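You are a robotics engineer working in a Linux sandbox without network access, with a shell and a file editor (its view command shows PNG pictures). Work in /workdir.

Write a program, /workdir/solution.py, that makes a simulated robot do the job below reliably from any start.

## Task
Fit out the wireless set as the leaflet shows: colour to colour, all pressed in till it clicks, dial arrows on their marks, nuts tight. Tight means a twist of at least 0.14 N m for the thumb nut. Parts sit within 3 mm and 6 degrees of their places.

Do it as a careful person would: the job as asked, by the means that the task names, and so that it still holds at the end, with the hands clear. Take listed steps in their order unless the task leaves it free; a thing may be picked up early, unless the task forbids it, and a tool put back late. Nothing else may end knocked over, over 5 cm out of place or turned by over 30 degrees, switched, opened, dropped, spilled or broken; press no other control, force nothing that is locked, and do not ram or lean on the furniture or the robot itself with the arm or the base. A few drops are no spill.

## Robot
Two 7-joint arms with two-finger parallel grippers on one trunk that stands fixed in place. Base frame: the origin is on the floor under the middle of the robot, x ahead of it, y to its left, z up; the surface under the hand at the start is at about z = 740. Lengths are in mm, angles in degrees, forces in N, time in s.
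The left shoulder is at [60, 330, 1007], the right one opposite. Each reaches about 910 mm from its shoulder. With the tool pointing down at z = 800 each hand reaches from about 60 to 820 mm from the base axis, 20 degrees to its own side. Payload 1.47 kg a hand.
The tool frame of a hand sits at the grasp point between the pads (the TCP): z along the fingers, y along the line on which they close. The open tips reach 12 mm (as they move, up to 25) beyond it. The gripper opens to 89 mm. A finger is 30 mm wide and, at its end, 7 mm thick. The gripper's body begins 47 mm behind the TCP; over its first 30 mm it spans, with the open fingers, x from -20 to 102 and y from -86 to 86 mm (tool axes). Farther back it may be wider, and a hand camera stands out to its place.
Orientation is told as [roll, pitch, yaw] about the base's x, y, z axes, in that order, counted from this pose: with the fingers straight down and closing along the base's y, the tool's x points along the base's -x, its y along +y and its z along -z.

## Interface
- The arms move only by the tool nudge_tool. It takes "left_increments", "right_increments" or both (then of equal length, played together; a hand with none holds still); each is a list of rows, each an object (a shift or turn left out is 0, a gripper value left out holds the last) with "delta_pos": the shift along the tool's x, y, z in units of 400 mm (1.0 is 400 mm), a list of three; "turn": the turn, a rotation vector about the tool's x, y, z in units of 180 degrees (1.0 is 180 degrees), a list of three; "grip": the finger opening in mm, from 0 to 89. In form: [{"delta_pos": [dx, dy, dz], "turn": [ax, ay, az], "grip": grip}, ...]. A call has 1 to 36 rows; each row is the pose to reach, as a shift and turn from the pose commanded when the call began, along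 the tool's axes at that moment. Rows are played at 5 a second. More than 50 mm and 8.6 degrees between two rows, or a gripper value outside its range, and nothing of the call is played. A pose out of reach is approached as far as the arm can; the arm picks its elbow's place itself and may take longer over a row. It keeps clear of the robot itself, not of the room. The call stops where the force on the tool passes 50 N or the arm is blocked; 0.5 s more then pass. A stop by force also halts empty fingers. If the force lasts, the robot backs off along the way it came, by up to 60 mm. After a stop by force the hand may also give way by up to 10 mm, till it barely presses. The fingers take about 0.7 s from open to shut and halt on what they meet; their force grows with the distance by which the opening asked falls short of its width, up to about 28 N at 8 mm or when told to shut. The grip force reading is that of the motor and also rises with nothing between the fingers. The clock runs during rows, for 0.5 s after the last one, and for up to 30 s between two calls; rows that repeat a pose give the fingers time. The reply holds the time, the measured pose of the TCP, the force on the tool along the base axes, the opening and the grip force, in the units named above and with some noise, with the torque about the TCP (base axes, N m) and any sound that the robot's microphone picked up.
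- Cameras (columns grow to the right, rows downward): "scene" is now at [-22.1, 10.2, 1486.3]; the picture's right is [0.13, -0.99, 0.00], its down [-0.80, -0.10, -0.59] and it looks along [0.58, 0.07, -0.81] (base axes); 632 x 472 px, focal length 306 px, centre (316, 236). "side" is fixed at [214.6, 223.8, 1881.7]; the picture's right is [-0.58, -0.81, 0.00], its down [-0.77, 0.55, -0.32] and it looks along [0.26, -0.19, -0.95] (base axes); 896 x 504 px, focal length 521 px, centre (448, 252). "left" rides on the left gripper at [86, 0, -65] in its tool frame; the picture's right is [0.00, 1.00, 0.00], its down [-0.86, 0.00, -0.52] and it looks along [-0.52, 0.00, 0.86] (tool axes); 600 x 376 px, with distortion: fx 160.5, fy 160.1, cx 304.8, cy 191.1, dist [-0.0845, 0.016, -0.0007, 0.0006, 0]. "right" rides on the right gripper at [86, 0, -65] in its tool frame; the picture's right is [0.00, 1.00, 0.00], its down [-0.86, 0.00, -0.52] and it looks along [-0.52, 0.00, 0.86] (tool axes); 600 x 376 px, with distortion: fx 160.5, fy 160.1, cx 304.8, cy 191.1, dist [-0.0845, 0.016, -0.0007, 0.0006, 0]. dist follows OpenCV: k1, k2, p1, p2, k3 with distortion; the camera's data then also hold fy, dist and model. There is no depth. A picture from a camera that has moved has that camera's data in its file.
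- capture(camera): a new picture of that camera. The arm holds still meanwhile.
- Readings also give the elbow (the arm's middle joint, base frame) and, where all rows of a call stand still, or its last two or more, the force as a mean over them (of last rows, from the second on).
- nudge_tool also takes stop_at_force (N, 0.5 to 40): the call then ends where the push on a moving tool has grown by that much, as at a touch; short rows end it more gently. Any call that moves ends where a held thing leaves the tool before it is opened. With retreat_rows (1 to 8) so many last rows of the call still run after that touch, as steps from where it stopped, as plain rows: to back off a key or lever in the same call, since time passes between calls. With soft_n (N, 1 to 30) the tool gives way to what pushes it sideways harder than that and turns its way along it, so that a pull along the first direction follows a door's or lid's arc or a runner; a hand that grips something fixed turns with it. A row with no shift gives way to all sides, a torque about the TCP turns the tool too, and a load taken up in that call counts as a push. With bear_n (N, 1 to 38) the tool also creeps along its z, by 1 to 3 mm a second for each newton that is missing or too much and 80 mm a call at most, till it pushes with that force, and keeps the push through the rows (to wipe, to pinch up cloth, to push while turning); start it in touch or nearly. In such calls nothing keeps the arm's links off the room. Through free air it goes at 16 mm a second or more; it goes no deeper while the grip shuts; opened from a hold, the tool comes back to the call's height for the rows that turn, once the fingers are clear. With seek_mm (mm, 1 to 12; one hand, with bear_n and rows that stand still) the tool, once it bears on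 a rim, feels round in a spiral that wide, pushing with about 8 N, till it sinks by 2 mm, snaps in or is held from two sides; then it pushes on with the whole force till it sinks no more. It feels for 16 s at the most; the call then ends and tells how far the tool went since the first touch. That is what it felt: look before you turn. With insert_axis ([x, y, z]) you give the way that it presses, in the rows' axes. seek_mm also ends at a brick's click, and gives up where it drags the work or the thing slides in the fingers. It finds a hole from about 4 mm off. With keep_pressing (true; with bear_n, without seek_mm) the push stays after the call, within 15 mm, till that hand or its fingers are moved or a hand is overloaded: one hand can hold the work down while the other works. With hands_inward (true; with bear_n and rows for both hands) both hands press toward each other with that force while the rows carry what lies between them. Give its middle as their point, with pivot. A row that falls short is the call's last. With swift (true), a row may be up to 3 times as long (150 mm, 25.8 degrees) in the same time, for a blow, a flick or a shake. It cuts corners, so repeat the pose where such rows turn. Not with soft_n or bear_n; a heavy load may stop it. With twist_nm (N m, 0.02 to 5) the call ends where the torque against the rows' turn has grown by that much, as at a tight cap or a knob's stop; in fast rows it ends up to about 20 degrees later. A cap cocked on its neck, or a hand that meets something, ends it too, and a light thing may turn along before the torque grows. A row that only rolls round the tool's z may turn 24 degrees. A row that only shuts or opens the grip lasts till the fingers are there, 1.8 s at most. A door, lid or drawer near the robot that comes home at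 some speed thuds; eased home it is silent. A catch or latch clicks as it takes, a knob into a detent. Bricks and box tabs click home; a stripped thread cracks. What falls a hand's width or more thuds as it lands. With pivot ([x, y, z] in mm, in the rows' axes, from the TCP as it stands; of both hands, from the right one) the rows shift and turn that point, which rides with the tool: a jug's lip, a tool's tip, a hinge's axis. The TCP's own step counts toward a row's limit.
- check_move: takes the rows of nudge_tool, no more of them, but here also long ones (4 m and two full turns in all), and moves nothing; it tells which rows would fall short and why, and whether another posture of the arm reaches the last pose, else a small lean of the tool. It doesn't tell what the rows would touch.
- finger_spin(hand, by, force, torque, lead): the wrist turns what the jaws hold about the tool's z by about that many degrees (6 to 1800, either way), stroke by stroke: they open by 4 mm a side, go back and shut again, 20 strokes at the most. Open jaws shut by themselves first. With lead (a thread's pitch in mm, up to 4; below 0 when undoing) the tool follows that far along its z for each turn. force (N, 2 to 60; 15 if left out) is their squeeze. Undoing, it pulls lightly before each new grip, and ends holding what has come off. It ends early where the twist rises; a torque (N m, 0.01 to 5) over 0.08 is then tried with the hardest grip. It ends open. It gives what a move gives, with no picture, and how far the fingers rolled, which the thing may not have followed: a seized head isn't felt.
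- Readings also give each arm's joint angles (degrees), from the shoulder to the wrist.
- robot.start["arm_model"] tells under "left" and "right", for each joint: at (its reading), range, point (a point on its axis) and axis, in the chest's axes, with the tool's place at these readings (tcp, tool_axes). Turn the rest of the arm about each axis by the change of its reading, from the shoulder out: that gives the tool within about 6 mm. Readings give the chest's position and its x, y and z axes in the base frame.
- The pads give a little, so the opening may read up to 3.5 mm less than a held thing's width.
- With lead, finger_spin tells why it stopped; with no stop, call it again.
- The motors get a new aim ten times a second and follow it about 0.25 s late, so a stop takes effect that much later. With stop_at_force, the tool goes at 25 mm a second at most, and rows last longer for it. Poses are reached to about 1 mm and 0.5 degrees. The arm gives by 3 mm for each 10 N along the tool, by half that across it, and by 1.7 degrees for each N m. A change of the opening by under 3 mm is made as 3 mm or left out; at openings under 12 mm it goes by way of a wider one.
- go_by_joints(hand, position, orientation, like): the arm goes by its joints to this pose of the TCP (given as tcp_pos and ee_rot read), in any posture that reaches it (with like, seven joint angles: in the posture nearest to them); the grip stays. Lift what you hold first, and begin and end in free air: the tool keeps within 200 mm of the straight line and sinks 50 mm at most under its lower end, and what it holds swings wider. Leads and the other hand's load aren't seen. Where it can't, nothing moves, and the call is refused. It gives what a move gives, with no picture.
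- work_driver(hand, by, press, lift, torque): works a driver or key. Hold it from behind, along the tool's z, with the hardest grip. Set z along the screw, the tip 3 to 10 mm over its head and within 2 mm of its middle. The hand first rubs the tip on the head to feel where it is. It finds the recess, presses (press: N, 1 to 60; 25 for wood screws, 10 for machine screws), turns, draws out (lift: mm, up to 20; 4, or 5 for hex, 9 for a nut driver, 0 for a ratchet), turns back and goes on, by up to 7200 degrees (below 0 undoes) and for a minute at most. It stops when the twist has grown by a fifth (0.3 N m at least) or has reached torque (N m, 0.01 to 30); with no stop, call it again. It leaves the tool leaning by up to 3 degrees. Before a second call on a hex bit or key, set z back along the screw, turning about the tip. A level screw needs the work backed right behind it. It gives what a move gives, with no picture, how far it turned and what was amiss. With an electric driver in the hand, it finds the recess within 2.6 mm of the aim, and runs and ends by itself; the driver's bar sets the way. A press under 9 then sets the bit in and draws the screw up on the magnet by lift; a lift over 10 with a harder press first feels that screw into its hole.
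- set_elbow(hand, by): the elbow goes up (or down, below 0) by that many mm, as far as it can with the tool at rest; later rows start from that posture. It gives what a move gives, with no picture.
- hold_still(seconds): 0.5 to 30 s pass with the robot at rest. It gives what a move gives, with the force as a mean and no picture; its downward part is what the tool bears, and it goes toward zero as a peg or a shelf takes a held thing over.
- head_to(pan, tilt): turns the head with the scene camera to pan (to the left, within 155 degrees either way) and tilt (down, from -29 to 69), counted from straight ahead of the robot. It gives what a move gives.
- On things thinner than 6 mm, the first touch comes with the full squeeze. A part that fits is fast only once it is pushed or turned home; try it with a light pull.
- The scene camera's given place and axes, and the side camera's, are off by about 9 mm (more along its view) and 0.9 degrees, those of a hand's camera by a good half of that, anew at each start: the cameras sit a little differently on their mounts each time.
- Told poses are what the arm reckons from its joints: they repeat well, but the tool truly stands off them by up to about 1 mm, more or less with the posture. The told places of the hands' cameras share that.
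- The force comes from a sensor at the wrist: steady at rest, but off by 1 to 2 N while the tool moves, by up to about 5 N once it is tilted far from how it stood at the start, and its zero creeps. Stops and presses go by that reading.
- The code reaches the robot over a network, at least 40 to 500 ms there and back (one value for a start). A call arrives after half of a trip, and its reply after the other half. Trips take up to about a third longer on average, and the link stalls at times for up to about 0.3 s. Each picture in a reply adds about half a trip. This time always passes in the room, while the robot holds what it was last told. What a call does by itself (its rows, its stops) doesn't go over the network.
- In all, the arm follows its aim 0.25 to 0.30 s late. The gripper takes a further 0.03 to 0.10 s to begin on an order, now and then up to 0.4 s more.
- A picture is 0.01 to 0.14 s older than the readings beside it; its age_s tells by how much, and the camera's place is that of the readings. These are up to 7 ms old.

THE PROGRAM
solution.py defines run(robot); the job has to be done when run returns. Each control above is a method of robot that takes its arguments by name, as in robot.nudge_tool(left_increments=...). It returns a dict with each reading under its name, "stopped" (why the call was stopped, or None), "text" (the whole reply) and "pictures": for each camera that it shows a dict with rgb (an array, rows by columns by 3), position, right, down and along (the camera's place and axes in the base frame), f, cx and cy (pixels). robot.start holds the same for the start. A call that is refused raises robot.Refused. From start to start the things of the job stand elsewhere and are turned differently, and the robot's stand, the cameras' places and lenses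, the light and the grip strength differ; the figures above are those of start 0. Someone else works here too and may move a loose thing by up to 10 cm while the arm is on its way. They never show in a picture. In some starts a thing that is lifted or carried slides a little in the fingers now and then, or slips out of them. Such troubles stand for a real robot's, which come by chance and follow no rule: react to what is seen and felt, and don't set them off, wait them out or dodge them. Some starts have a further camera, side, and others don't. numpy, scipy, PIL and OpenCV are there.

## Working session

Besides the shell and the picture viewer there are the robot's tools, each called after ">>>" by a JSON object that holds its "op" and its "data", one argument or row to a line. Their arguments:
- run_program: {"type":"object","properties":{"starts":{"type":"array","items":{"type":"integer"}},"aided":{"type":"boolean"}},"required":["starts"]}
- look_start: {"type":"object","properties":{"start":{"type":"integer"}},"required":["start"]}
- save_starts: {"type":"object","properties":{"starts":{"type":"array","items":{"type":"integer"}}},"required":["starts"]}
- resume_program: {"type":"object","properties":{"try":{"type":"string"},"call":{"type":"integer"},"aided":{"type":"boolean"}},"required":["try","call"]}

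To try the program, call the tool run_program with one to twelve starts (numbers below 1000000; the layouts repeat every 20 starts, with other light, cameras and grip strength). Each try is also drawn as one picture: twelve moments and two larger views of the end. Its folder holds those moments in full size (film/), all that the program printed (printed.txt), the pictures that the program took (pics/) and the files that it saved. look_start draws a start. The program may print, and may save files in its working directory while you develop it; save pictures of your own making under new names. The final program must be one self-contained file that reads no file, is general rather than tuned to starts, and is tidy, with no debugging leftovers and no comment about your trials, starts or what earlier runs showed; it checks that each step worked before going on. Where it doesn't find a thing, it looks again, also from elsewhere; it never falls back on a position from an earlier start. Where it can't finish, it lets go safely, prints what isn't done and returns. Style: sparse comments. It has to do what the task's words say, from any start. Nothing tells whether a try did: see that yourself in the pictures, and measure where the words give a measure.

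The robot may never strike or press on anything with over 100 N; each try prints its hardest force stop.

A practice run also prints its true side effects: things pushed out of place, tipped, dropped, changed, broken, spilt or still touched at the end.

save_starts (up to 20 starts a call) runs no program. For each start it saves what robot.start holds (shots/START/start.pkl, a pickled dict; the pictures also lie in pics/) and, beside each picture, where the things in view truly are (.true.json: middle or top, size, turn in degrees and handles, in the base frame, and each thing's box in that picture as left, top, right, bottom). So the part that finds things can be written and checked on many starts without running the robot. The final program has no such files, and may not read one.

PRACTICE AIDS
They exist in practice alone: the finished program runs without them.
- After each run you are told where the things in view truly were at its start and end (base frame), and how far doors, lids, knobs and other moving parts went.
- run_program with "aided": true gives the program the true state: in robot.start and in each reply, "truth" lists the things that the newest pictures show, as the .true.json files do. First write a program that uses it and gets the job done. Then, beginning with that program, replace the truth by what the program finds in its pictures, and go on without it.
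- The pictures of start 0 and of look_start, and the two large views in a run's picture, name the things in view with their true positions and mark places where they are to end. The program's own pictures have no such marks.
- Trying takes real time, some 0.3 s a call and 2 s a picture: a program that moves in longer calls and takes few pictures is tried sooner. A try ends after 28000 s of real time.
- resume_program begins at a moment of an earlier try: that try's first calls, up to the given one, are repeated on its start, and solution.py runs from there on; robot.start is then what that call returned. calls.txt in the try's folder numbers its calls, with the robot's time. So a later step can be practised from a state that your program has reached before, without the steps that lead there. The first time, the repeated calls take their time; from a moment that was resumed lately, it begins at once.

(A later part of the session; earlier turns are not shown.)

```bash
cd /workdir; cat src/e_case.py src/f_shape.py src/g_fit.py
```

```text
# ---------------------------------------------------------------- the set

TABLE, TRAY, PANEL = 740.0, 756.0, 818.0
SWATCHES = {"silver": (170, 170, 170), "blue": (40, 70, 170), "orange": (200, 100, 40), "green": (40, 120, 50),
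         "red": (160, 35, 35), "cream": (210, 200, 175), "yellow": (200, 170, 30), "brass": (150, 115, 40)}
VALVE_SOCKETS = [("silver", -135, 78), ("blue", -45, 78), ("silver", 45, 78), ("orange", 135, 78)]
COIL_SOCKETS = [("green", -155, 5), ("red", -95, 5), ("cream", -35, 5)]
PLUG_SOCKETS = [("red", -165, -75), ("yellow", -130, -75), ("blue", -95, -75)]
KNOB_SHAFTS, DIAL_SHAFTS = [(-45, -75), (163, -75)], [(25, -75), (100, -75)]
STUDS, CLIPS = [(90, 5), (160, 5)], (22, 5)

# paint, x, y, radius and level of the disc on the panel, radius and top of the post on it
FITTINGS = ([(paint, x, y, 24, 818.4, 17.7, 835.8) for paint, x, y in VALVE_SOCKETS]
            + [(paint, x, y + dy, 9, 818.4, 5.7, 831) for paint, x, y in COIL_SOCKETS for dy in (-9.6, 9.6)]
            + [(paint, x, y, 11, 818.4, 5.7, 831) for paint, x, y in PLUG_SOCKETS]
            + [("silver", x, y, 8, 820.1, 3, 834) for x, y in KNOB_SHAFTS + DIAL_SHAFTS]
            + [("brass", x, y, 8, 827, 2.5, 844) for x, y in STUDS]
            + [("silver", x, y, 2.7, 819, 0.1, 819) for x in (-179, 179) for y in (-104, 104)])
POSTS = union(post(r, PANEL, top, x, y) for _, x, y, _, _, r, top in FITTINGS[:-4])
CLIP_SOLIDS = union(box((CLIPS[0] + 18.5 * side, CLIPS[0] + 31 * side), (CLIPS[1] - 9, CLIPS[1] + 9), (PANEL, 839)) for side in (-1, 1))
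CASE = box((-195, 195), (-120, 120), (TABLE, PANEL))


def circle(count):
    angles = np.linspace(0, 2 * np.pi, count, endpoint=False)
    return np.c_[np.cos(angles), np.sin(angles), np.zeros(count)]


def level_grid(frame, half_x, half_y, z, step):
    xs, ys = np.meshgrid(np.arange(-half_x, half_x + 1e-3, step), np.arange(-half_y, half_y + 1e-3, step))
    return carry(frame, np.dstack([xs, ys, np.full(xs.shape, z)]))


def detail(image, fine, coarse):
    return cv2.GaussianBlur(image, (0, 0), fine) - cv2.GaussianBlur(image, (0, 0), coarse)


def spot_case(views, step=4):
    """The case's frame, from where the pattern of its fittings matches best, and that match."""
    pattern = np.full((241, 391, 3), 50, np.float32)
    for paint, x, y, radius, _, inner, _ in FITTINGS:
        cv2.circle(pattern, (round(x + 195), round(y + 120)), round(radius), SWATCHES[paint], -1)
        cv2.circle(pattern, (round(x + 195), round(y + 120)), round(inner * 0.7), (60, 50, 30), -1)
    pattern = detail(pattern, step, 4 * step)[4:-4:step, 3:-3:step]
    best = (-1, None)
    for yaw in range(0, 360, 3):
        grid = level_grid(pose(spin(Z, yaw), [550, 100, 0]), 560, 560, PANEL + 6, step)
        match = 0
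        for view in views:
            plan = detail(view.sample(view.project(grid)), 0.8, 4)
            match = match + cv2.dilate(np.maximum(cv2.matchTemplate(plan, pattern, cv2.TM_CCOEFF_NORMED), 0), np.ones((2, 2))) ** 2
        row, col = np.unravel_index(match.argmax(), match.shape)
        centre = grid[row + pattern.shape[0] // 2, col + pattern.shape[1] // 2]
        if match.max() > best[0]:
            best = (match.max(), pose(spin(Z, yaw), centre * (1, 1, 0)))
    return best[1], np.sqrt(best[0] / len(views))


def edge_normals(view, points, tangents, outward):
    """Pixels of outline points, and the outline's normals in the picture."""
    pixels = view.project(points)
    along = unit(view.project(points + 0.1 * tangents) - pixels)
    normals = along[..., ::-1] * (1, -1)
    return pixels, normals * np.sign(dot(normals, view.project(points + 0.1 * outward) - pixels))[..., None]


def strongest(strength, offsets):
    """The offset of each row's peak, to a fraction of a step, and its height (0 at a row's end)."""
    strength = ndimage.gaussian_filter1d(strength, 1.0, axis=1)
    peak, rows = strength.argmax(axis=1), np.arange(len(strength))
    k = np.clip(peak, 1, len(offsets) - 2)
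    a, b, c = strength[rows, k - 1], strength[rows, k], strength[rows, k + 1]
    fraction = np.clip(0.5 * (a - c) / np.minimum(a - 2 * b + c, -1e-6), -1, 1)
    return offsets[k] + fraction * (offsets[1] - offsets[0]), np.where(k == peak, b, 0)


def panel_edges(view, case, reach, cover=Solids()):
    """Rim points of the fittings (case frame) with the edges that the picture shows near them."""
    ring = circle(24)
    rims = [(x, y, z, r) for _, x, y, r, z, _, _ in FITTINGS]
    if reach < 4:
        rims += [(x, y, top, r) for _, x, y, _, _, r, top in FITTINGS if r > 5]
    rims = np.array(rims)
    points = (rims[:, None, :3] + rims[:, None, 3:] * ring).reshape(-1, 3)
    outward = np.tile(ring, (len(rims), 1))
    eye = carry(inverse(case), [view.eye])[0]
    far_side = dot(outward, unit(eye - points)) < 0.1
    world, out = carry(case, points), outward @ case[:3, :3].T
    good = (far_side | (points[:, 2] < 825)) & (np.linalg.norm(points - eye, axis=1) < 300)
    good &= ~(POSTS + cover).hide(points + 0.3 * Z - 1.2 * outward * (points[:, 2:] < 825), eye) & view.shows(world)
    pixels, normals = edge_normals(view, world[good], np.cross(Z, out[good]), out[good])
    offsets = np.arange(-reach - 1, reach + 1.01, 0.5)
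    profile = view.sample(pixels[:, None] + normals[:, None] * offsets[:, None])
    drop = profile[:, :-4] - profile[:, 4:]
    shift, height = strongest(np.linalg.norm(drop, axis=2) * (drop.max(axis=2) > -drop.min(axis=2)), offsets[2:-2])
    found = height > 25
    return points[good][found], (pixels + normals * shift[:, None])[found], normals[found]


def calibrate(views, case, cameras=(), reaches=(12, 9, 7, 5, 4, 3, 2, 2), cover=Solids()):
    """Fit the case's frame, and these cameras, to the views; gives the frame and which of the edges agree."""
    def apply(x):
        for camera, six in zip(cameras, x[4:].reshape(-1, 6)):
            camera.mount = twist(six)
        return case @ twist([x[0], x[1], 0, 0, 0, x[2]])

    def misfit(x):
        frame = apply(x)
        errors = [dot(view.project(carry(frame, points)) - pixels, normals) + x[3] for view, (points, pixels, normals) in zip(views, edges)]
        return np.concatenate(errors + [x / spread])

    spread = np.r_[np.multiply((1, 1, 0.1), reaches[0] ** 2 / 7), 0.3, np.tile([6, 6, 10, 0.7, 0.7, 0.7], len(cameras))]
    x = np.concatenate([np.zeros(4)] + [untwist(camera.mount) for camera in cameras])
    for reach in reaches:
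        edges = [panel_edges(view, apply(x), reach, cover) for view in views]
        fit = least_squares(misfit, x, loss="cauchy", f_scale=max(0.3, reach / 6), max_nfev=8, x_scale=spread)
        x = fit.x
    return apply(x), np.abs(fit.fun[:-len(x)]) < 0.6


def tune(views, guesses, cameras):
    """Calibrate from ever other starts till each camera shows the panel's edges where they belong; gives the case's frame."""
    dice, results = np.random.default_rng(0), []
    for tries in range(20):
        case = calibrate(views, guesses[tries % len(guesses)], cameras)[0]
        agreeing = np.array([calibrate([view], case, (), (2,))[1].sum() for view in views])
        counts = np.array([np.average(np.r_[agreeing, 0], weights=[view.camera is camera for view in views] + [0.01]) for camera in cameras])
        results.append((counts.min(), case, [camera.mount for camera in cameras]))
        if counts.min() > 260:
            break
        guesses = [case] if counts.max() > 260 else guesses
        for camera in itertools.compress(cameras, counts <= 260):
            camera.mount = pose(pos=dice.normal(0, 8, 3))
    count, case, mounts = max(results, key=lambda result: result[0])
    if count < 160:
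        raise Trouble("the panel was not recognised")
    for camera, mount in zip(cameras, mounts):
        camera.mount = mount
    return case


def balance(views, case, camera):
    """Take the camera's tone of steel from the washers under the shafts."""
    washers = carry(case, np.concatenate([circle(16) * 5.7 + (x, y, 821) for x, y in KNOB_SHAFTS + DIAL_SHAFTS]))
    colours = [view.sample(view.project(washers[view.shows(washers, POSTS.moved(case)) & (np.linalg.norm(washers - view.eye, axis=1) < 240)]))
               for view in views if view.camera is camera]
    camera.steel = tone(np.median(np.concatenate(colours), axis=0))


# ---------------------------------------------------------------- shapes

class Shape:
    """What a part looks like: its sharp or painted rims, its round flanks, and samples of its skin."""

    def __init__(self, spacing):
        self.spacing, self.solids = spacing, Solids()
        self.rims, self.flanks, self.skin = np.zeros((0, 20)), np.zeros((0, 11)), np.zeros((0, 8))

    def add_rims(self, points, tangents, faces):
        """Each of the two faces is a normal, a way from the rim into it, and a paint."""
        columns = [points, tangents] + [c for normal, into, paint in faces for c in (normal, into, [PAINTS.index(paint)])]
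        self.rims = np.r_[self.rims, np.hstack([np.broadcast_to(c, (len(points), np.shape(c)[-1])) for c in columns])]

    def add_skin(self, points, normals, paint, area):
        rest = np.tile([PAINTS.index(paint), area / len(points)], (len(points), 1))
        self.skin = np.r_[self.skin, np.c_[points, np.broadcast_to(normals, points.shape), rest]]

    def lathe(self, profile, frame=np.eye(4), solid=True):
        """A turned piece; the profile lists radius, height and the paint that follows, outside to its right."""
        rot, corners = frame[:3, :3], np.array([corner[:2] for corner in profile], float)
        ways, lengths = unit(np.diff(corners, axis=0)), np.linalg.norm(np.diff(corners, axis=0), axis=1)

        def ring(r, z, least):
            out = circle(max(least, round(6.3 * r / self.spacing)))
            return carry(frame, out * r + z * Z), lambda dr, dz: (out * dr + dz * Z) @ rot.T

        for k, (dr, dz) in enumerate(ways):
            paint, count = profile[k][2], max(1, round(lengths[k] / self.spacing))
            (r, z), before = corners[k], ways[k - 1]
            if k and (before @ ways[k] < 0.85 or paint != profile[k - 1][2]):
                points, along = ring(r, z, 8)
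                faces = [(along(before[1], -before[0]), along(*-before), profile[k - 1][2]), (along(dz, -dr), along(dr, dz), paint)]
                self.add_rims(points, np.cross(rot[:, 2], along(1, 0)), faces)
            for r, z in corners[k] + np.outer((np.arange(count) + 0.5) / count * lengths[k], ways[k]):
                points, along = ring(r, z, 6)
                self.add_skin(points[::2], along(dz, -dr)[::2], paint, 6.3 * r * lengths[k] / count)
                if dz > 0.3:
                    rows = [np.r_[carry(frame, [z * Z])[0], rot[:, 2], r, dz, -dr, side, PAINTS.index(paint)] for side in (-1, 1)]
                    self.flanks = np.r_[self.flanks, rows]
            if dz > 0.3 and solid:
                self.solids += post(corners[k:k + 2, 0].mean(), *corners[k:k + 2, 1]).moved(frame)
        return self

    def block(self, xs, ys, zs, paint):
        solid = box(xs, ys, zs)
        centre, half = solid.frames[0, :3, 3], solid.halves[0]
        for k, (a, b) in itertools.product(range(3), itertools.product((-1, 1), repeat=2)):
            along, first, second = np.roll(np.eye(3), -k, axis=0) * [[1], [a], [b]]
            count = max(2, round(2 * half[k] / self.spacing))
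            line = centre + np.outer(((np.arange(count) + 0.5) / count * 2 - 1) * half[k], along)
            self.add_rims(line + (first + second) * half, along, [(first, -second, paint), (second, -first, paint)])
            self.add_skin(line + (first + second / 2) * half, first, paint, 2 * half[k] * abs(second @ half))
        self.solids += solid
        return self

    def decal(self, corners, spots, z, paint, ground):
        """A painted polygon, counter-clockwise, on a face that looks up; the spots lie well inside it."""
        corners = np.c_[corners, np.full(len(corners), z)]
        self.skin = self.skin[(np.abs(self.skin[:, 2] - z) > 0.6) | (np.abs(self.skin[:, 0]) > 7)]
        self.add_skin(np.c_[spots, np.full(len(spots), z)], Z, paint, 300)
        for a, b in zip(corners, np.roll(corners, -1, axis=0)):
            count, inward = round(np.linalg.norm(b - a) / 2.5), np.cross(Z, unit(b - a))
            self.add_rims(a + np.outer((np.arange(count) + 0.5) / count, b - a), unit(b - a), [(Z, inward, paint), (Z, -inward, ground)])
        return self

    @cached_property
    def hull(self):
        points = np.r_[self.rims[:, :3], self.skin[:, :3]]
        return points[self.solids.distance(points) < 3]

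    def covered(self, points, eyes):
        return self.solids.grown(-0.6).hide(points, np.broadcast_to(eyes, points.shape))

    def outline(self, eyes):
        """For eyes[n, 3] in the shape's frame: edge points, tangents, outward ways, paints inside and outside, and which are seen."""
        eyes = eyes[:, None]
        rims = np.broadcast_to(self.rims, (len(eyes),) + self.rims.shape)
        sight = unit(eyes - rims[..., :3])
        first, second = dot(sight, rims[..., 6:9]), dot(sight, rims[..., 13:16])
        face = np.where((first > second)[..., None], rims[..., 6:20], np.roll(rims[..., 6:20], 7, axis=-1))
        beyond = np.where(np.minimum(first, second) > 0.05, face[..., 13], 0)
        centre, axis, (r, nr, nz, side, paint) = self.flanks[:, :3], self.flanks[:, 3:6], self.flanks[:, 6:].T
        height = dot(eyes - centre, axis)
        toward = eyes - centre - height[..., None] * axis
        cos = (r * nr - height * nz) / (nr * np.linalg.norm(toward, axis=-1) + 1e-6)
        out = unit(toward) * cos[..., None] + np.cross(axis, unit(toward)) * (side * np.sqrt(np.maximum(1 - cos ** 2, 0)))[..., None]
        rows = [(rims[..., :3], centre + out * r[:, None]),
                (rims[..., 3:6], axis * nr[:, None] - out * nz[:, None]),
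                (-face[..., 3:6], out * nr[:, None] + axis * nz[:, None]),
                (face[..., 6], paint + 0 * cos), (beyond, 0 * cos),
                (np.maximum(first, second) > 0.12, np.abs(cos) < 0.97)]
        points, tangents, outward, inside, outside, seen = (np.concatenate(pair, axis=1) for pair in rows)
        seen &= ~self.covered(points + unit(eyes - points), eyes)
        return points, tangents, outward, inside.astype(int), outside.astype(int), seen


def coil_shape(paint, radius):
    shape = Shape(7).lathe([(14.5, 0, "none"), (14.5, -9.5, paint), (radius, -9.5, paint), (radius, 9.5, paint), (14.5, 9.5, "none"),
                            (14.5, 0, "none")], pose(spin(Y, 90)))
    shape.block((-7, 7), (-15.5, 15.5), (-radius - 13.5, 4 - radius), "black")
    for y in (-9.6, 9.6):
        shape.lathe([(0, 0, "brass"), (1.8, 0, "brass"), (1.8, 12, "none")], pose(pos=[0, y, -radius - 25.5]), solid=False)
    return shape


def plug_shape(paint):
    return Shape(4).lathe([(0, -19, "brass"), (1.8, -19, "brass"), (1.8, -8, paint), (6.5, -8, paint), (7, 5, paint), (6.9, 16, paint),
                           (5.2, 18.7, paint), (0, 18.7, paint)])


def valve_shape(paint, extra):
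    neck = [(12.2, -20.5), (13.1, -12), (17.2, 0), (20.7, 12)]
    dome = [(21.9, 20), (20.6, 28), (18.9, 32), (16.6, 36), (12.7, 40), (7, 43.3), (1.8, 45)]
    bulb = [(r, z + extra * (z + 20.5) / 40.5) for r, z in neck] + [(r, z + extra) for r, z in dome]
    shape = Shape(5).lathe([(0, -48, "brown"), (12.9, -48, "brown"), (12.9, -20.6, "brown")] + [(r, z, paint) for r, z in bulb])
    return shape.lathe([(1.7, 45 + extra, paint), (1.1, 52 + extra, paint)], solid=False)


COIL_RADII = {"green": 36, "red": 32, "cream": 28}
SHAPES = {
    "link": Shape(6).block((-45, 45), (-7.9, 7.9), (-2.4, 2.4), "copper"),
    "nut": Shape(3.5).lathe([(0, -7.5, "hole"), (2.2, -7.5, "brass"), (7, -7.5, "brass"), (7, -3.3, "brass"), (10.8, -3.3, "brass"),
                             (11, 7.5, "brass"), (2.2, 7.5, "hole"), (0, 7.5, "hole")]),
    "cartridge": Shape(4).lathe([(0, -28.3, "silver"), (5.6, -28.3, "silver"), (5.7, -18.4, "cream"), (6.1, -17, "cream"), (6.1, 17, "cream"),
                                 (5.7, 18.4, "silver"), (5.6, 28.3, "silver"), (0, 28.3, "silver")]),
    "knob": Shape(4).lathe([(0, -11.3, "hole"), (2.5, -11.3, "cream"), (12, -11.3, "cream"), (12, 10.6, "cream"), (0, 11.5, "cream")]),
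    "dial": Shape(7).lathe([(0, -11.3, "black"), (30.8, -11.3, "black"), (30.8, -9.8, "black"), (16.8, -7.8, "black"), (16.7, 10.3, "black"),
                            (0, 11, "black")]).decal([(0, 14), (-5.6, 3), (-2.3, 3), (-2.3, -12), (2.3, -12), (2.3, 3), (5.6, 3)],
                                                     [(0, 9), (-2.2, 5.5), (2.2, 5.5), (0, 0), (0, -5), (0, -9)], 11, "white", "black"),
    **{f"{paint} plug": plug_shape(paint) for paint, _, _ in PLUG_SOCKETS},
    **{f"{paint} coil": coil_shape(paint, radius) for paint, radius in COIL_RADII.items()},
    "silver valve": valve_shape("silver", 0), "blue valve": valve_shape("blue", 0), "orange valve": valve_shape("orange", 12),
}


# ---------------------------------------------------------------- fitting shapes to pictures

def sightlines(shape, frames, view, cover):
    """The outline points of the shape at frames[n] that the view shows, with the way across each edge."""
    points, tangents, outward, inside, outside, seen = shape.outline(carry(inverse(frames), [view.eye])[:, 0])
    which, rot = np.nonzero(seen)[0], frames[np.nonzero(seen)[0], :3, :3]
    points = turned(rot, points[seen]) + frames[which, :3, 3]
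    across = unit(np.cross(points - view.eye, turned(rot, tangents[seen])))
    across *= np.sign(dot(across, turned(rot, outward[seen])))[:, None]
    good = view.shows(points, cover)
    pixels = view.project(points[good])
    stride = (view.project((points + 0.1 * across)[good]) - pixels) * 10
    return which[good], points[good], across[good], pixels, stride, inside[seen][good], outside[seen][good]


def edge_strength(view, pixels, gap, inside, outside):
    """How well the picture shows an edge from one paint to the other at pixels[n, k], looking a gap to both sides."""
    inner, outer = view.sample(pixels - gap), view.sample(pixels + gap)
    contrast = np.linalg.norm(inner - outer, axis=-1) / (np.mean(inner + outer, axis=-1) / 2 + 60)
    inside, outside = inside[:, None], outside[:, None]
    own, past = view.paint(pixels - 1.5 * gap, inside), view.paint(pixels + 1.5 * gap, np.where(outside > 0, outside, inside))
    return contrast, (0.15 + 0.85 * own) * np.where(outside > 0, 0.15 + 0.85 * past, 1 - 0.7 * past)


def refine(shape, frames, views, reaches, cover=Solids(), stiffness=None):
    """Pull poses frames[n] onto the edges in the views, searching ever less far (mm)."""
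    start = frames
    stiffness = np.diag([0.01] * 3 + [0.002] * 3) if stiffness is None else stiffness
    for reach in reaches:
        rows = []
        for view in views:
            which, points, across, pixels, stride, inside, outside = sightlines(shape, frames, view, cover)
            scale, offsets = np.linalg.norm(stride, axis=1), np.linspace(-reach, reach, 17)
            gap = unit(stride) * np.maximum(1, scale * reach / 8)[:, None]
            contrast, match = edge_strength(view, pixels[:, None] + stride[:, None] * offsets[:, None], gap[:, None], inside, outside)
            match = ndimage.maximum_filter1d(match, 3, axis=1)
            shift, height = strongest(contrast ** 0.5 * match * (1 - 0.4 * (offsets / reach) ** 2), offsets)
            lever = np.radians(np.cross(points - frames[which, :3, 3], across))
            rows.append(np.c_[which, across, lever, shift, np.minimum(height / 0.4, 1) ** 3 * scale ** 2])
        rows = np.concatenate(rows)
        which, slope, shift, trust = rows[:, 0].astype(int), rows[:, 1:7], rows[:, 7], rows[:, 8]
        member = (which == np.arange(len(frames))[:, None]).astype(float)
        drift = np.c_[frames[:, :3, 3] - start[:, :3, 3], Rotation.from_matrix(frames[:, :3, :3] @ start[:, :3, :3].swapaxes(1, 2)).as_rotvec(degrees=True)]
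        step = np.zeros((len(frames), 6))
        for tolerance in (0.8, 0.4, 0.3):
            weights = member * trust / (1 + ((dot(slope, step[which]) - shift) / (tolerance * reach)) ** 2)
            normal = (weights @ (slope[:, :, None] * slope[:, None]).reshape(-1, 36)).reshape(-1, 6, 6)
            step = np.linalg.solve(normal + stiffness + 0.01 * np.eye(6), (weights @ (slope * shift[:, None]) - drift @ stiffness)[..., None])[..., 0]
        frames = pose(Rotation.from_rotvec(step[:, 3:], degrees=True).as_matrix() @ frames[:, :3, :3], frames[:, :3, 3] + step[:, :3])
    return frames


def edge_score(shape, frames, views, cover=Solids(), slack=0.0):
    """The share of each pose's outline that the views bear out."""
    total, count = np.zeros((2, len(frames)))
    for view in views:
        which, _, _, pixels, stride, inside, outside = sightlines(shape, frames, view, cover)
        gap = unit(stride) * (1 + slack * np.linalg.norm(stride, axis=1, keepdims=True))
        contrast, match = edge_strength(view, pixels[:, None], gap[:, None], inside, outside)
        weight = np.where(inside == outside, 0.08, 1) * np.linalg.norm(stride, axis=1)
        total += np.bincount(which, weight * (match * contrast / (contrast + 0.15))[:, 0], len(frames))
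        count += np.bincount(which, weight, len(frames))
    return total / (count + 5)


def skin_points(shape, frames, view, cover):
    points, normals, paints, areas = shape.skin[:, :3], shape.skin[:, 3:6], shape.skin[:, 6].astype(int), shape.skin[:, 7]
    eyes = carry(inverse(frames), [view.eye])
    facing = dot(unit(eyes - points), normals)
    which, k = np.nonzero((facing > 0.3) & (paints > 0) & ~shape.covered(points + normals + 0 * eyes, eyes))
    world = turned(frames[which, :3, :3], points[k]) + frames[which, :3, 3]
    good = view.shows(world, cover)
    weight = areas[k] * facing[which, k] / np.sum((world - view.eye) ** 2, axis=1) * view.focus[0] ** 2
    return which[good], view.project(world[good]), paints[k][good], weight[good]


def skin_score(shape, frames, views, cover=Solids()):
    """How well each pose's skin has its paints in the views; small patches count for more than their area."""
    total, seen = np.zeros((2, len(frames) * len(PAINTS)))
    for view in views:
        which, pixels, paints, weight = skin_points(shape, frames, view, cover)
        total += np.bincount(which * len(PAINTS) + paints, weight * view.paint(pixels, paints), len(total))
        seen += np.bincount(which * len(PAINTS) + paints, weight, len(total))
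    total, seen = total.reshape(len(frames), -1), seen.reshape(len(frames), -1)
    return np.sum(total / np.sqrt(seen + 1e-6), axis=1) / (np.sum(np.sqrt(seen), axis=1) + 1)


def resting_turns(tilts, step):
    """Rotations that lean a part's axis by each of these tilts toward all sides."""
    return np.array([spin(Z, yaw) @ spin(Y, tilt) for tilt in tilts
                     for yaw in np.linspace(0, 360, max(1, round(360 * np.sin(np.radians(tilt)) / step)), endpoint=False)])
```

```bash
cd /workdir; cat src/h_room.py src/i_find.py
```

```text
# ---------------------------------------------------------------- the work place

LEVEL = np.diag([0.01, 0.01, 1e5, 1e5, 1e5, 0.01])
TRAY_SHAPE, RACK_SHAPE = Shape(20).block((-160, 160), (-95, 95), (-16, 0), "pine"), Shape(6)
for ring in itertools.product((36, 121), (-42.5, 42.5)):
    RACK_SHAPE.lathe([(20.5, 0, "pine"), (20.5, 6, "pine"), (15, 6, "pine"), (15, 0, "pine")], pose(pos=[*ring, 0]))


def blend(views, points, read, cover, reach=1e4, wanted=None):
    """The mean of what read(view, pixels) gives at each point, the near views counting most, and its weight."""
    total, weight = 0, np.zeros(points.shape[:-1] + (1,), np.float32)
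    for view in views:
        distance = np.linalg.norm(points - view.eye, axis=-1)
        seen = distance < reach
        if wanted:
            seen[seen] = wanted(view.eye, points[seen])
        seen[seen] = view.shows(points[seen], cover)
        trust = (250 / np.maximum(distance[seen, None], 220)) ** 3
        values = read(view, view.project(points[seen])[:, None])
        total = total + np.zeros(points.shape[:-1] + values.shape[1:], np.float32)
        total[seen] += trust * values
        weight[seen] += trust
    return total / (weight + 0.01), weight[..., 0]


def painted(*paints):
    return lambda view, pixels: view.paint(pixels, np.array([PAINTS.index(paint) for paint in paints]))


def corners_of(solids):
    signs = np.array(list(itertools.product((-1, 1), repeat=3)))
    return carry(solids.frames, solids.halves[:, None] * signs).reshape(-1, 3)


def leaning_wall(x, right, left):
    """What bounds a card stand whose foot begins at x."""
    return box((0, 400), (right, left), (0, 268)).moved(pose(spin(Y, 9), [x, 0, TABLE]))


def find_tray(views, case, end, step=5):
    """The frame of the top of the tray beyond this end of the case: the oblong of pale pine that stands out best."""
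    def pale(view, pixels):
        return (painted("pine")(view, pixels) + ramp(view.tones(pixels)[0] + 0.4, 1.0)) / 2

    middle, (a, b), best = case @ pose(spin(Z, 90), [340 * end, 0, TRAY]), (160 // step, 95 // step), (-9, None)
    for yaw in range(-21, 22, 3):
        frame = middle @ pose(spin(Z, yaw))
        layer, weight = blend(views, level_grid(frame, 300, 220, 0, step), pale, CASE.moved(case))
        layer = np.dstack([layer[..., 0], np.ones(weight.shape, np.float32)]) * (weight[..., None] > 0.01)

        def mean(along, across, dx=0, dy=0):
            sums = np.roll(cv2.blur(layer, (along, across)), (-dy, -dx), axis=(0, 1))[b + 4:-b - 4, a + 4:-a - 4]
            return (sums[..., 0] + 0.03) / (sums[..., 1] + 0.06)

        sides = [mean(3, 2 * b, dx=s * (a - 1)) - mean(3, 2 * b, dx=s * (a + 2)) for s in (-1, 1)]
        sides += [mean(2 * a, 3, dy=s * (b - 1)) - mean(2 * a, 3, dy=s * (b + 2)) for s in (-1, 1)]
        score = np.mean(sides, axis=0) + np.min(sides, axis=0) / 2 + mean(2 * a, 2 * b) / 2
        row, col = np.unravel_index(score.argmax(), score.shape)
        if score.max() > best[0]:
            best = score.max(), frame @ pose(pos=[(col + a + 4) * step - 300, (row + b + 4) * step - 220, 0])
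    return best[1]


class Room:
    """The table with the case and the trays on it, and the bounds within which the hands keep."""

    def __init__(self, case, trays=()):
        self.case, self.trays, self.extras, self.holders = case, trays, Solids(), Solids()
        low, high = self.spread()
        self.near, self.right, self.left, self.far = low[0] - 150, low[1] - 400, high[1] + 400, high[0]
        self.back = leaning_wall(self.far - 5, -2000, 2000)

    def blocks(self):
        return CASE.moved(self.case) + union(TRAY_SHAPE.solids.moved(tray) for tray in self.trays)

    def spread(self):
        return np.sort(corners_of(self.blocks()), axis=0)[[0, -1]]

    def ground(self):
        table = box((self.near - 6, self.far + 400), (self.right - 6, self.left + 6), (TABLE - 60, TABLE))
        return table + self.blocks() + self.extras

    def fittings(self):
        return (POSTS + CLIP_SOLIDS).moved(self.case) + self.holders

    def walls(self):
        beside = [box((0, 1500), (edge + way * gap, edge + way * 900), (0, top))
                  for edge, way in ((self.right, -1), (self.left, 1)) for gap, top in ((50, 800), (260, 1100))]
        return self.back + union(beside)

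    def level(self, points):
        """The height of the table, tray or panel at these places."""
        blocks = self.blocks()
        over = blocks.distances(points * (1, 1, 0) + (TABLE + 8) * Z) < 0
        return np.max(np.where(over, blocks.frames[:, 2, 3] + blocks.halves[:, 2], TABLE), axis=-1)

    def inside(self, points, by=0.0):
        return (points[..., 0] > self.near + by) & (points[..., 1] > self.right + by) & (points[..., 1] < self.left - by)

    def measure(self, views, step=3):
        """Refine the trays, and find the valve rack and the table's edges."""
        self.trays = refine(TRAY_SHAPE, self.trays, views, (10, 6, 4, 3, 2), CASE.moved(self.case), LEVEL)
        racks = np.concatenate([self.trays, self.trays @ pose(spin(Z, 180))])
        self.extras = RACK_SHAPE.solids.moved(racks[edge_score(RACK_SHAPE, racks, views).argmax()])
        low, high = self.spread()
        grid = level_grid(pose(pos=(low + high) / 2 * (1, 1, 0)), 450, 900, TABLE, step)
        wood, weight = blend(views, grid, painted("wood"), self.blocks().grown(2))
        wood, xs, ys = np.where(weight > 0.01, wood[..., 0], 0.5), grid[0, :, 0], grid[:, 0, 1]

        def edge(places, share, start, way):
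            beyond = places[(way * (places - start) > 10) & (share < 0.3)]
            return way * np.min(way * beyond, initial=way * start + 250)

        self.near, self.far = edge(xs, wood[(ys > low[1]) & (ys < high[1])].mean(axis=0), low[0], -1), high[0]
        share = wood[:, (xs > low[0]) & (xs < high[0])].mean(axis=1)
        self.right, self.left = edge(ys, share, low[1], -1), edge(ys, share, high[1], 1)

    def measure_back(self, views, cover, step=3):
        """Wall off what is not bare wood behind the work."""
        grid = level_grid(pose(pos=[self.far + 30, (self.left + self.right) / 2, 0]), 120, (self.left - self.right) / 2 - 15, TABLE, step)
        red, weight = blend(views, grid, lambda view, pixels: view.tones(pixels)[1], self.blocks().grown(2) + cover.grown(4))
        red, xs, ys, seen = red[..., 0], grid[0, :, 0], grid[:, 0, 1], weight > 0.02
        other = seen & (red < 0.45 * np.median(red[seen & (xs < self.far - 20)])) & (xs > self.far - 6)
        other = ndimage.binary_opening(other, np.ones((3, 2)))
        starts = ndimage.grey_closing(np.where(other, xs, xs[-1]).min(axis=1), 21, mode="nearest")
        starts = ndimage.grey_opening(starts, 11, mode="nearest") // 6 * 6
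        cuts = np.r_[0, np.nonzero(np.diff(starts))[0] + 1, len(ys) - 1]
        self.back = union(leaning_wall(starts[a], ys[a] - 5, ys[b] + 5) for a, b in zip(cuts, cuts[1:]))


# ---------------------------------------------------------------- finding the parts

@dataclass(eq=False)
class Patch:
    """How a part shows from above: a spot or ring of one paint, its heights, its places on the part, and the part's likely turns."""
    paint: str
    radius: float
    heights: tuple
    anchors: list
    turns: np.ndarray
    hole: float = 0.0


@dataclass(eq=False)
class Kind:
    """A kind of part: its patches, the tilts at which it rests, a match that leaves no doubt, and how high a holder may carry it."""
    name: str
    patches: list
    rests: tuple
    sure: float
    raised: float = 0.0
    round: bool = True

    @property
    def shape(self):
        return SHAPES[self.name]

    @property
    def sort(self):
        return self.name.split()[-1]

    @property
    def keyed(self):
        return self.sort in ("dial", "valve")

    @property
    def size(self):
        return np.linalg.norm(self.shape.hull, axis=1).max()

    @cached_property
    def grasps(self):
        return Grasps(self)


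def spun(turns, step):
    return (turns[:, None] @ spin(Z, np.arange(0, 360, step))).reshape(-1, 3, 3)


def coil_patches(paint, radius):
    return [Patch(paint, radius, (16, 32), [0 * Z], spun(resting_turns((0, 25, 55), 24), 30) @ spin(Y, 90), 14),
            Patch(paint, 15, (56,), [(radius - 8) * Z], spin(Z, np.arange(0, 180, 12)))]


REVERSE = pose(spin(Y, 180))
ANY_TURN = resting_turns((0, 22, 45, 68, 90, 112, 135, 158, 180), 22)
DIAL_TURNS = np.r_[spun(resting_turns((0, 22), 25), 24), resting_turns((70, 130, 180), 30)]
KINDS = {kind.name: kind for kind in [
    *[Kind(f"{paint} coil", coil_patches(paint, radius), (90, -90, 0), 0.45, round=False) for paint, radius in COIL_RADII.items()],
    *[Kind(f"{paint} valve", [Patch(paint, 19, (32, 56), np.outer((4, 18), Z), ANY_TURN)], (0, 82.5), 0.42) for paint in ("blue", "orange", "silver")],
    Kind("link", [Patch("copper", 8, (8,), np.outer((-32, -16, 0, 16, 32), X), spin(Z, np.arange(0, 180, 10)))], (0,), 0.55, 8, False),
    Kind("dial", [Patch("silver", 31, (8, 16), [-4 * Z], DIAL_TURNS)], (0, 180), 0.45),
    *[Kind(f"{paint} plug", [Patch(paint, 8, (8,), np.outer((0, 5, 10), Z), ANY_TURN)], (89, 180), 0.55) for paint, _, _ in PLUG_SOCKETS],
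    Kind("nut", [Patch("brass", 10, (8,), [3 * Z], resting_turns((0, 45, 90, 135, 180), 45))], (0, 46, 90, 180), 0.55),
    Kind("knob", [Patch("cream", 12, (16,), [0 * Z], resting_turns((0, 45, 90, 135, 180), 30))], (0, 90, 180), 0.58),
    Kind("cartridge", [Patch("cream", 7, (8,), np.outer((-14, -7, 0, 7, 14), Z), resting_turns((90,), 12))], (90,), 0.5, 4)]}

HOLDERS = {"link": union(box((15 * side, 21 * side), (-15, 15), (-10, -2.4)) for side in (-1, 1)),
           "cartridge": union(box((-3, 10), (-10, 10), (17 * side, 29 * side)) for side in (-1, 1))}


@dataclass(eq=False)
class Part:
    kind: Kind
    frame: np.ndarray = None
    score: float = 0.0
    seat: "Seat" = None
    troubles: int = 0
    fell_at: np.ndarray = None
    missed: list = field(default_factory=list)

    @property
    def solids(self):
        return Solids() if self.frame is None else self.kind.shape.solids.moved(self.frame)


def levelled(kind, frames):
    """Round parts spun about their axis till their y lies level."""
    return frames @ pose(spin(Z, np.degrees(np.arctan2(-frames[..., 2, 1], -frames[..., 2, 0])) * kind.round))


def gaps(kind, frames, ground):
    return ground.distance(carry(frames, kind.shape.hull)).min(axis=-1)


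def settled(kind, frames, ground):
    """The nearest poses in which the part rests squarely."""
    ups = spin(Y, np.array(kind.rests))[:, 2] @ levelled(kind, frames)[:, :3, :3].swapaxes(1, 2)
    frames = pose(align(ups[np.arange(len(ups)), ups[..., 2].argmax(axis=1)], Z) @ frames[:, :3, :3], frames[:, :3, 3])
    gap = gaps(kind, frames, ground)
    return shifted(frames, np.outer(np.where(np.abs(gap - kind.raised) < np.abs(gap), kind.raised, 0) - gap, Z))


def match(kind, frames, views, cover, ground=None):
    """How well the views bear out each pose; less for one that floats above the ground or cuts into it."""
    score = np.sqrt(edge_score(kind.shape, frames, views, cover, 0.3) * skin_score(kind.shape, frames, views, cover))
    if ground is None:
        return score
    gap = gaps(kind, frames, ground)
    return score / np.sqrt(1 + (np.minimum(gap + 0.7, 0) / 4) ** 2 + (np.maximum(gap - kind.raised - 1, 0) / 12) ** 2)


def best_views(views, place, cover, count):
    seeing = [view for view in views if view.shows(place[None] + 6 * Z, cover)[0]]
    return sorted(seeing, key=lambda view: np.linalg.norm(view.eye - place))[:count]


def hole_depth(frame, views, cover):
    """Above zero if the middle of a knob's underside looks darker than the ring about it, below zero if it looks plain."""
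    middles, ring = carry(frame, np.r_[circle(6) * 1.2, [0 * Z]] - 11.3 * Z), carry(frame, circle(12) * 6.5 - 11.3 * Z)
    total = 0.0
    for view in views:
        facing = dot(unit(middles[-1] - view.eye), frame[:3, 2])
        if facing > 0.4 and view.shows(middles - frame[:3, 2], cover).all():
            dark = np.percentile(view.tones(view.project(ring))[0], 30) - view.tones(view.project(middles))[0].min()
            total += np.clip(dark - 0.2, -0.2, 0.4) * (facing * 150 / np.linalg.norm(middles[-1] - view.eye)) ** 2
    return total


def polish(kind, frames, views, cover, ground):
    """The best pose near these or their reverses, free or resting squarely, and its match."""
    free = refine(kind.shape, np.r_[frames, frames @ REVERSE], views, (4, 3, 2, 1.5), cover)
    square = refine(kind.shape, settled(kind, free, ground), views, (3, 2, 1.5), cover, LEVEL)
    frames, props = np.r_[free, square], np.sum(ground.distances(carry(free, kind.shape.hull)).min(axis=1) < 2.5, axis=1)
    scores = match(kind, frames, views, cover, ground)
    pick = np.argmax(scores * np.r_[np.where(props > 1, 0.95, 0.8), np.ones(len(square))])
    best = frames[pick]
    if kind.name == "knob" and hole_depth(best @ REVERSE, views, cover) > hole_depth(best, views, cover):
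        best = best @ REVERSE
    return best, scores[pick]


def fit_at(kind, patch, place, views, cover, ground):
    """The best pose of a kind of part whose patch is near this place, and its match."""
    cover, ground = cover.near(place, 130), ground.near(place, 80)
    views = best_views(views, place, cover, 6)
    if len(views) < 2:
        return pose(pos=place), 0.0
    frames = np.concatenate([pose(patch.turns, place - patch.turns @ anchor) for anchor in patch.anchors])
    frames = shifted(frames, np.outer(np.clip(-gaps(kind, frames, ground), -10, 10), Z))
    rough = skin_score(kind.shape, frames, views[:3], cover) + edge_score(kind.shape, frames, views[:3], cover, slack=2.5)
    rough /= 1 + (np.minimum(gaps(kind, frames, ground), 0) / 12) ** 2
    frames = refine(kind.shape, frames[np.argsort(-rough)[:12]], views, (patch.radius / 4 + 4, 5, 4), cover)
    return polish(kind, frames[np.argsort(-match(kind, frames, views, cover, ground))[:3]], views, cover, ground)


def stands_out(layer, patch, step):
    """How much more of the paint lies within the patch's outline than about it and in its hole."""
    size = round(1.5 * patch.radius / step) + 1
    radii = np.hypot(*np.mgrid[-size:size + 1, -size:size + 1]) * step
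    inner = ramp(patch.radius - radii, step) * ramp(radii - patch.hole, step) if patch.hole else ramp(patch.radius - radii, step)
    outer = ramp(radii - patch.radius - step, step) * (radii <= size * step) + 4 * (radii < patch.hole - step)
    return cv2.filter2D(layer, -1, inner / inner.sum() - outer / outer.sum())


def leads(kinds, views, room, low, high, step=4):
    """For each kind, the patches that stand out between the bounds, with their places, best first."""
    def on_wood(eye, points):
        behind = eye + (points - eye) * ((eye[2] - TABLE) / (eye[2] - points[:, 2:]))
        return (room.inside(behind) & (CASE.moved(room.case).distance(behind + 20 * Z) > 0)) | (points[:, 2] > PANEL)

    grid = level_grid(pose(pos=[*(low + high)[:2] / 2, 0]), *(high - low)[:2] / 2, 0, step)
    grid[..., 2] = room.level(grid)
    likely = (grid[..., 2] <= high[2]) * np.where(room.back.distance(grid + Z) > 0, 1, 0.3)
    wanted, layers = {(height, patch.paint) for kind in kinds for patch in kind.patches for height in patch.heights}, {}
    for height, group in itertools.groupby(sorted(wanted), key=lambda item: item[0]):
        paints = [paint for _, paint in group]
        volume, weight = blend(views, grid + height * Z, painted(*paints), room.blocks().grown(-1), 340, on_wood)
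        layers.update({(paint, height): volume[..., k] * (weight > 0.3) for k, paint in enumerate(paints)})
    found = {kind: [] for kind in kinds}
    for kind in kinds:
        for patch in kind.patches:
            score = np.array([stands_out(layers[patch.paint, height], patch, step) * likely for height in patch.heights])
            span = round(2 * patch.radius / step) + 1
            peaks = (score == ndimage.maximum_filter(score, (3, span, span))) & (score > 0.1)
            places = (grid + np.array(patch.heights)[:, None, None, None] * Z)[peaks]
            found[kind] += [(value, patch, place) for value, place in zip(score[peaks], places)]
    return {kind: [item[1:] for item in sorted(items, key=lambda item: -item[0])] for kind, items in found.items()}


def find_parts(parts, others, views, room, low, high):
    """Give each of the parts the pose between the bounds that matches best: the sure ones first, then the doubtful."""
    kinds, missing = [kind for kind in KINDS.values() if any(part.kind is kind for part in parts)], list(parts)
    waiting, fits = leads(kinds, views, room, low, high), []
    taken, ground = union(part.solids for part in others), room.ground()

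    def accept(kind, frame, score):
        nonlocal taken
        part = next((part for part in missing if part.kind is kind), None)
        if part and room.inside(frame[:3, 3], 4) and gaps(kind, frame, taken) > -4 and taken.distance(frame[:3, 3]) > 0:
            part.frame, part.score = frame, score
            taken += part.solids
            missing.remove(part)

    for tries in (2, 3, 5):
        for kind in kinds:
            for _ in range(tries):
                waiting[kind] = [(patch, place) for patch, place in waiting[kind] if taken.distance(place) > 2]
                if waiting[kind] and any(part.kind is kind for part in missing):
                    frame, score = fit_at(kind, *waiting[kind].pop(0), views, ground.grown(-1) + taken, ground + taken)
                    fits.append((kind, frame, score * (1 if room.back.distance(frame[:3, 3]) > 0 else 0.8)))
                    if fits[-1][2] > kind.sure:
                        accept(*fits.pop())
    for kind, frame, score in sorted(fits, key=lambda fit: -fit[2] / fit[0].sure):
        if score > 0.65 * kind.sure:
            accept(kind, frame, score)
```

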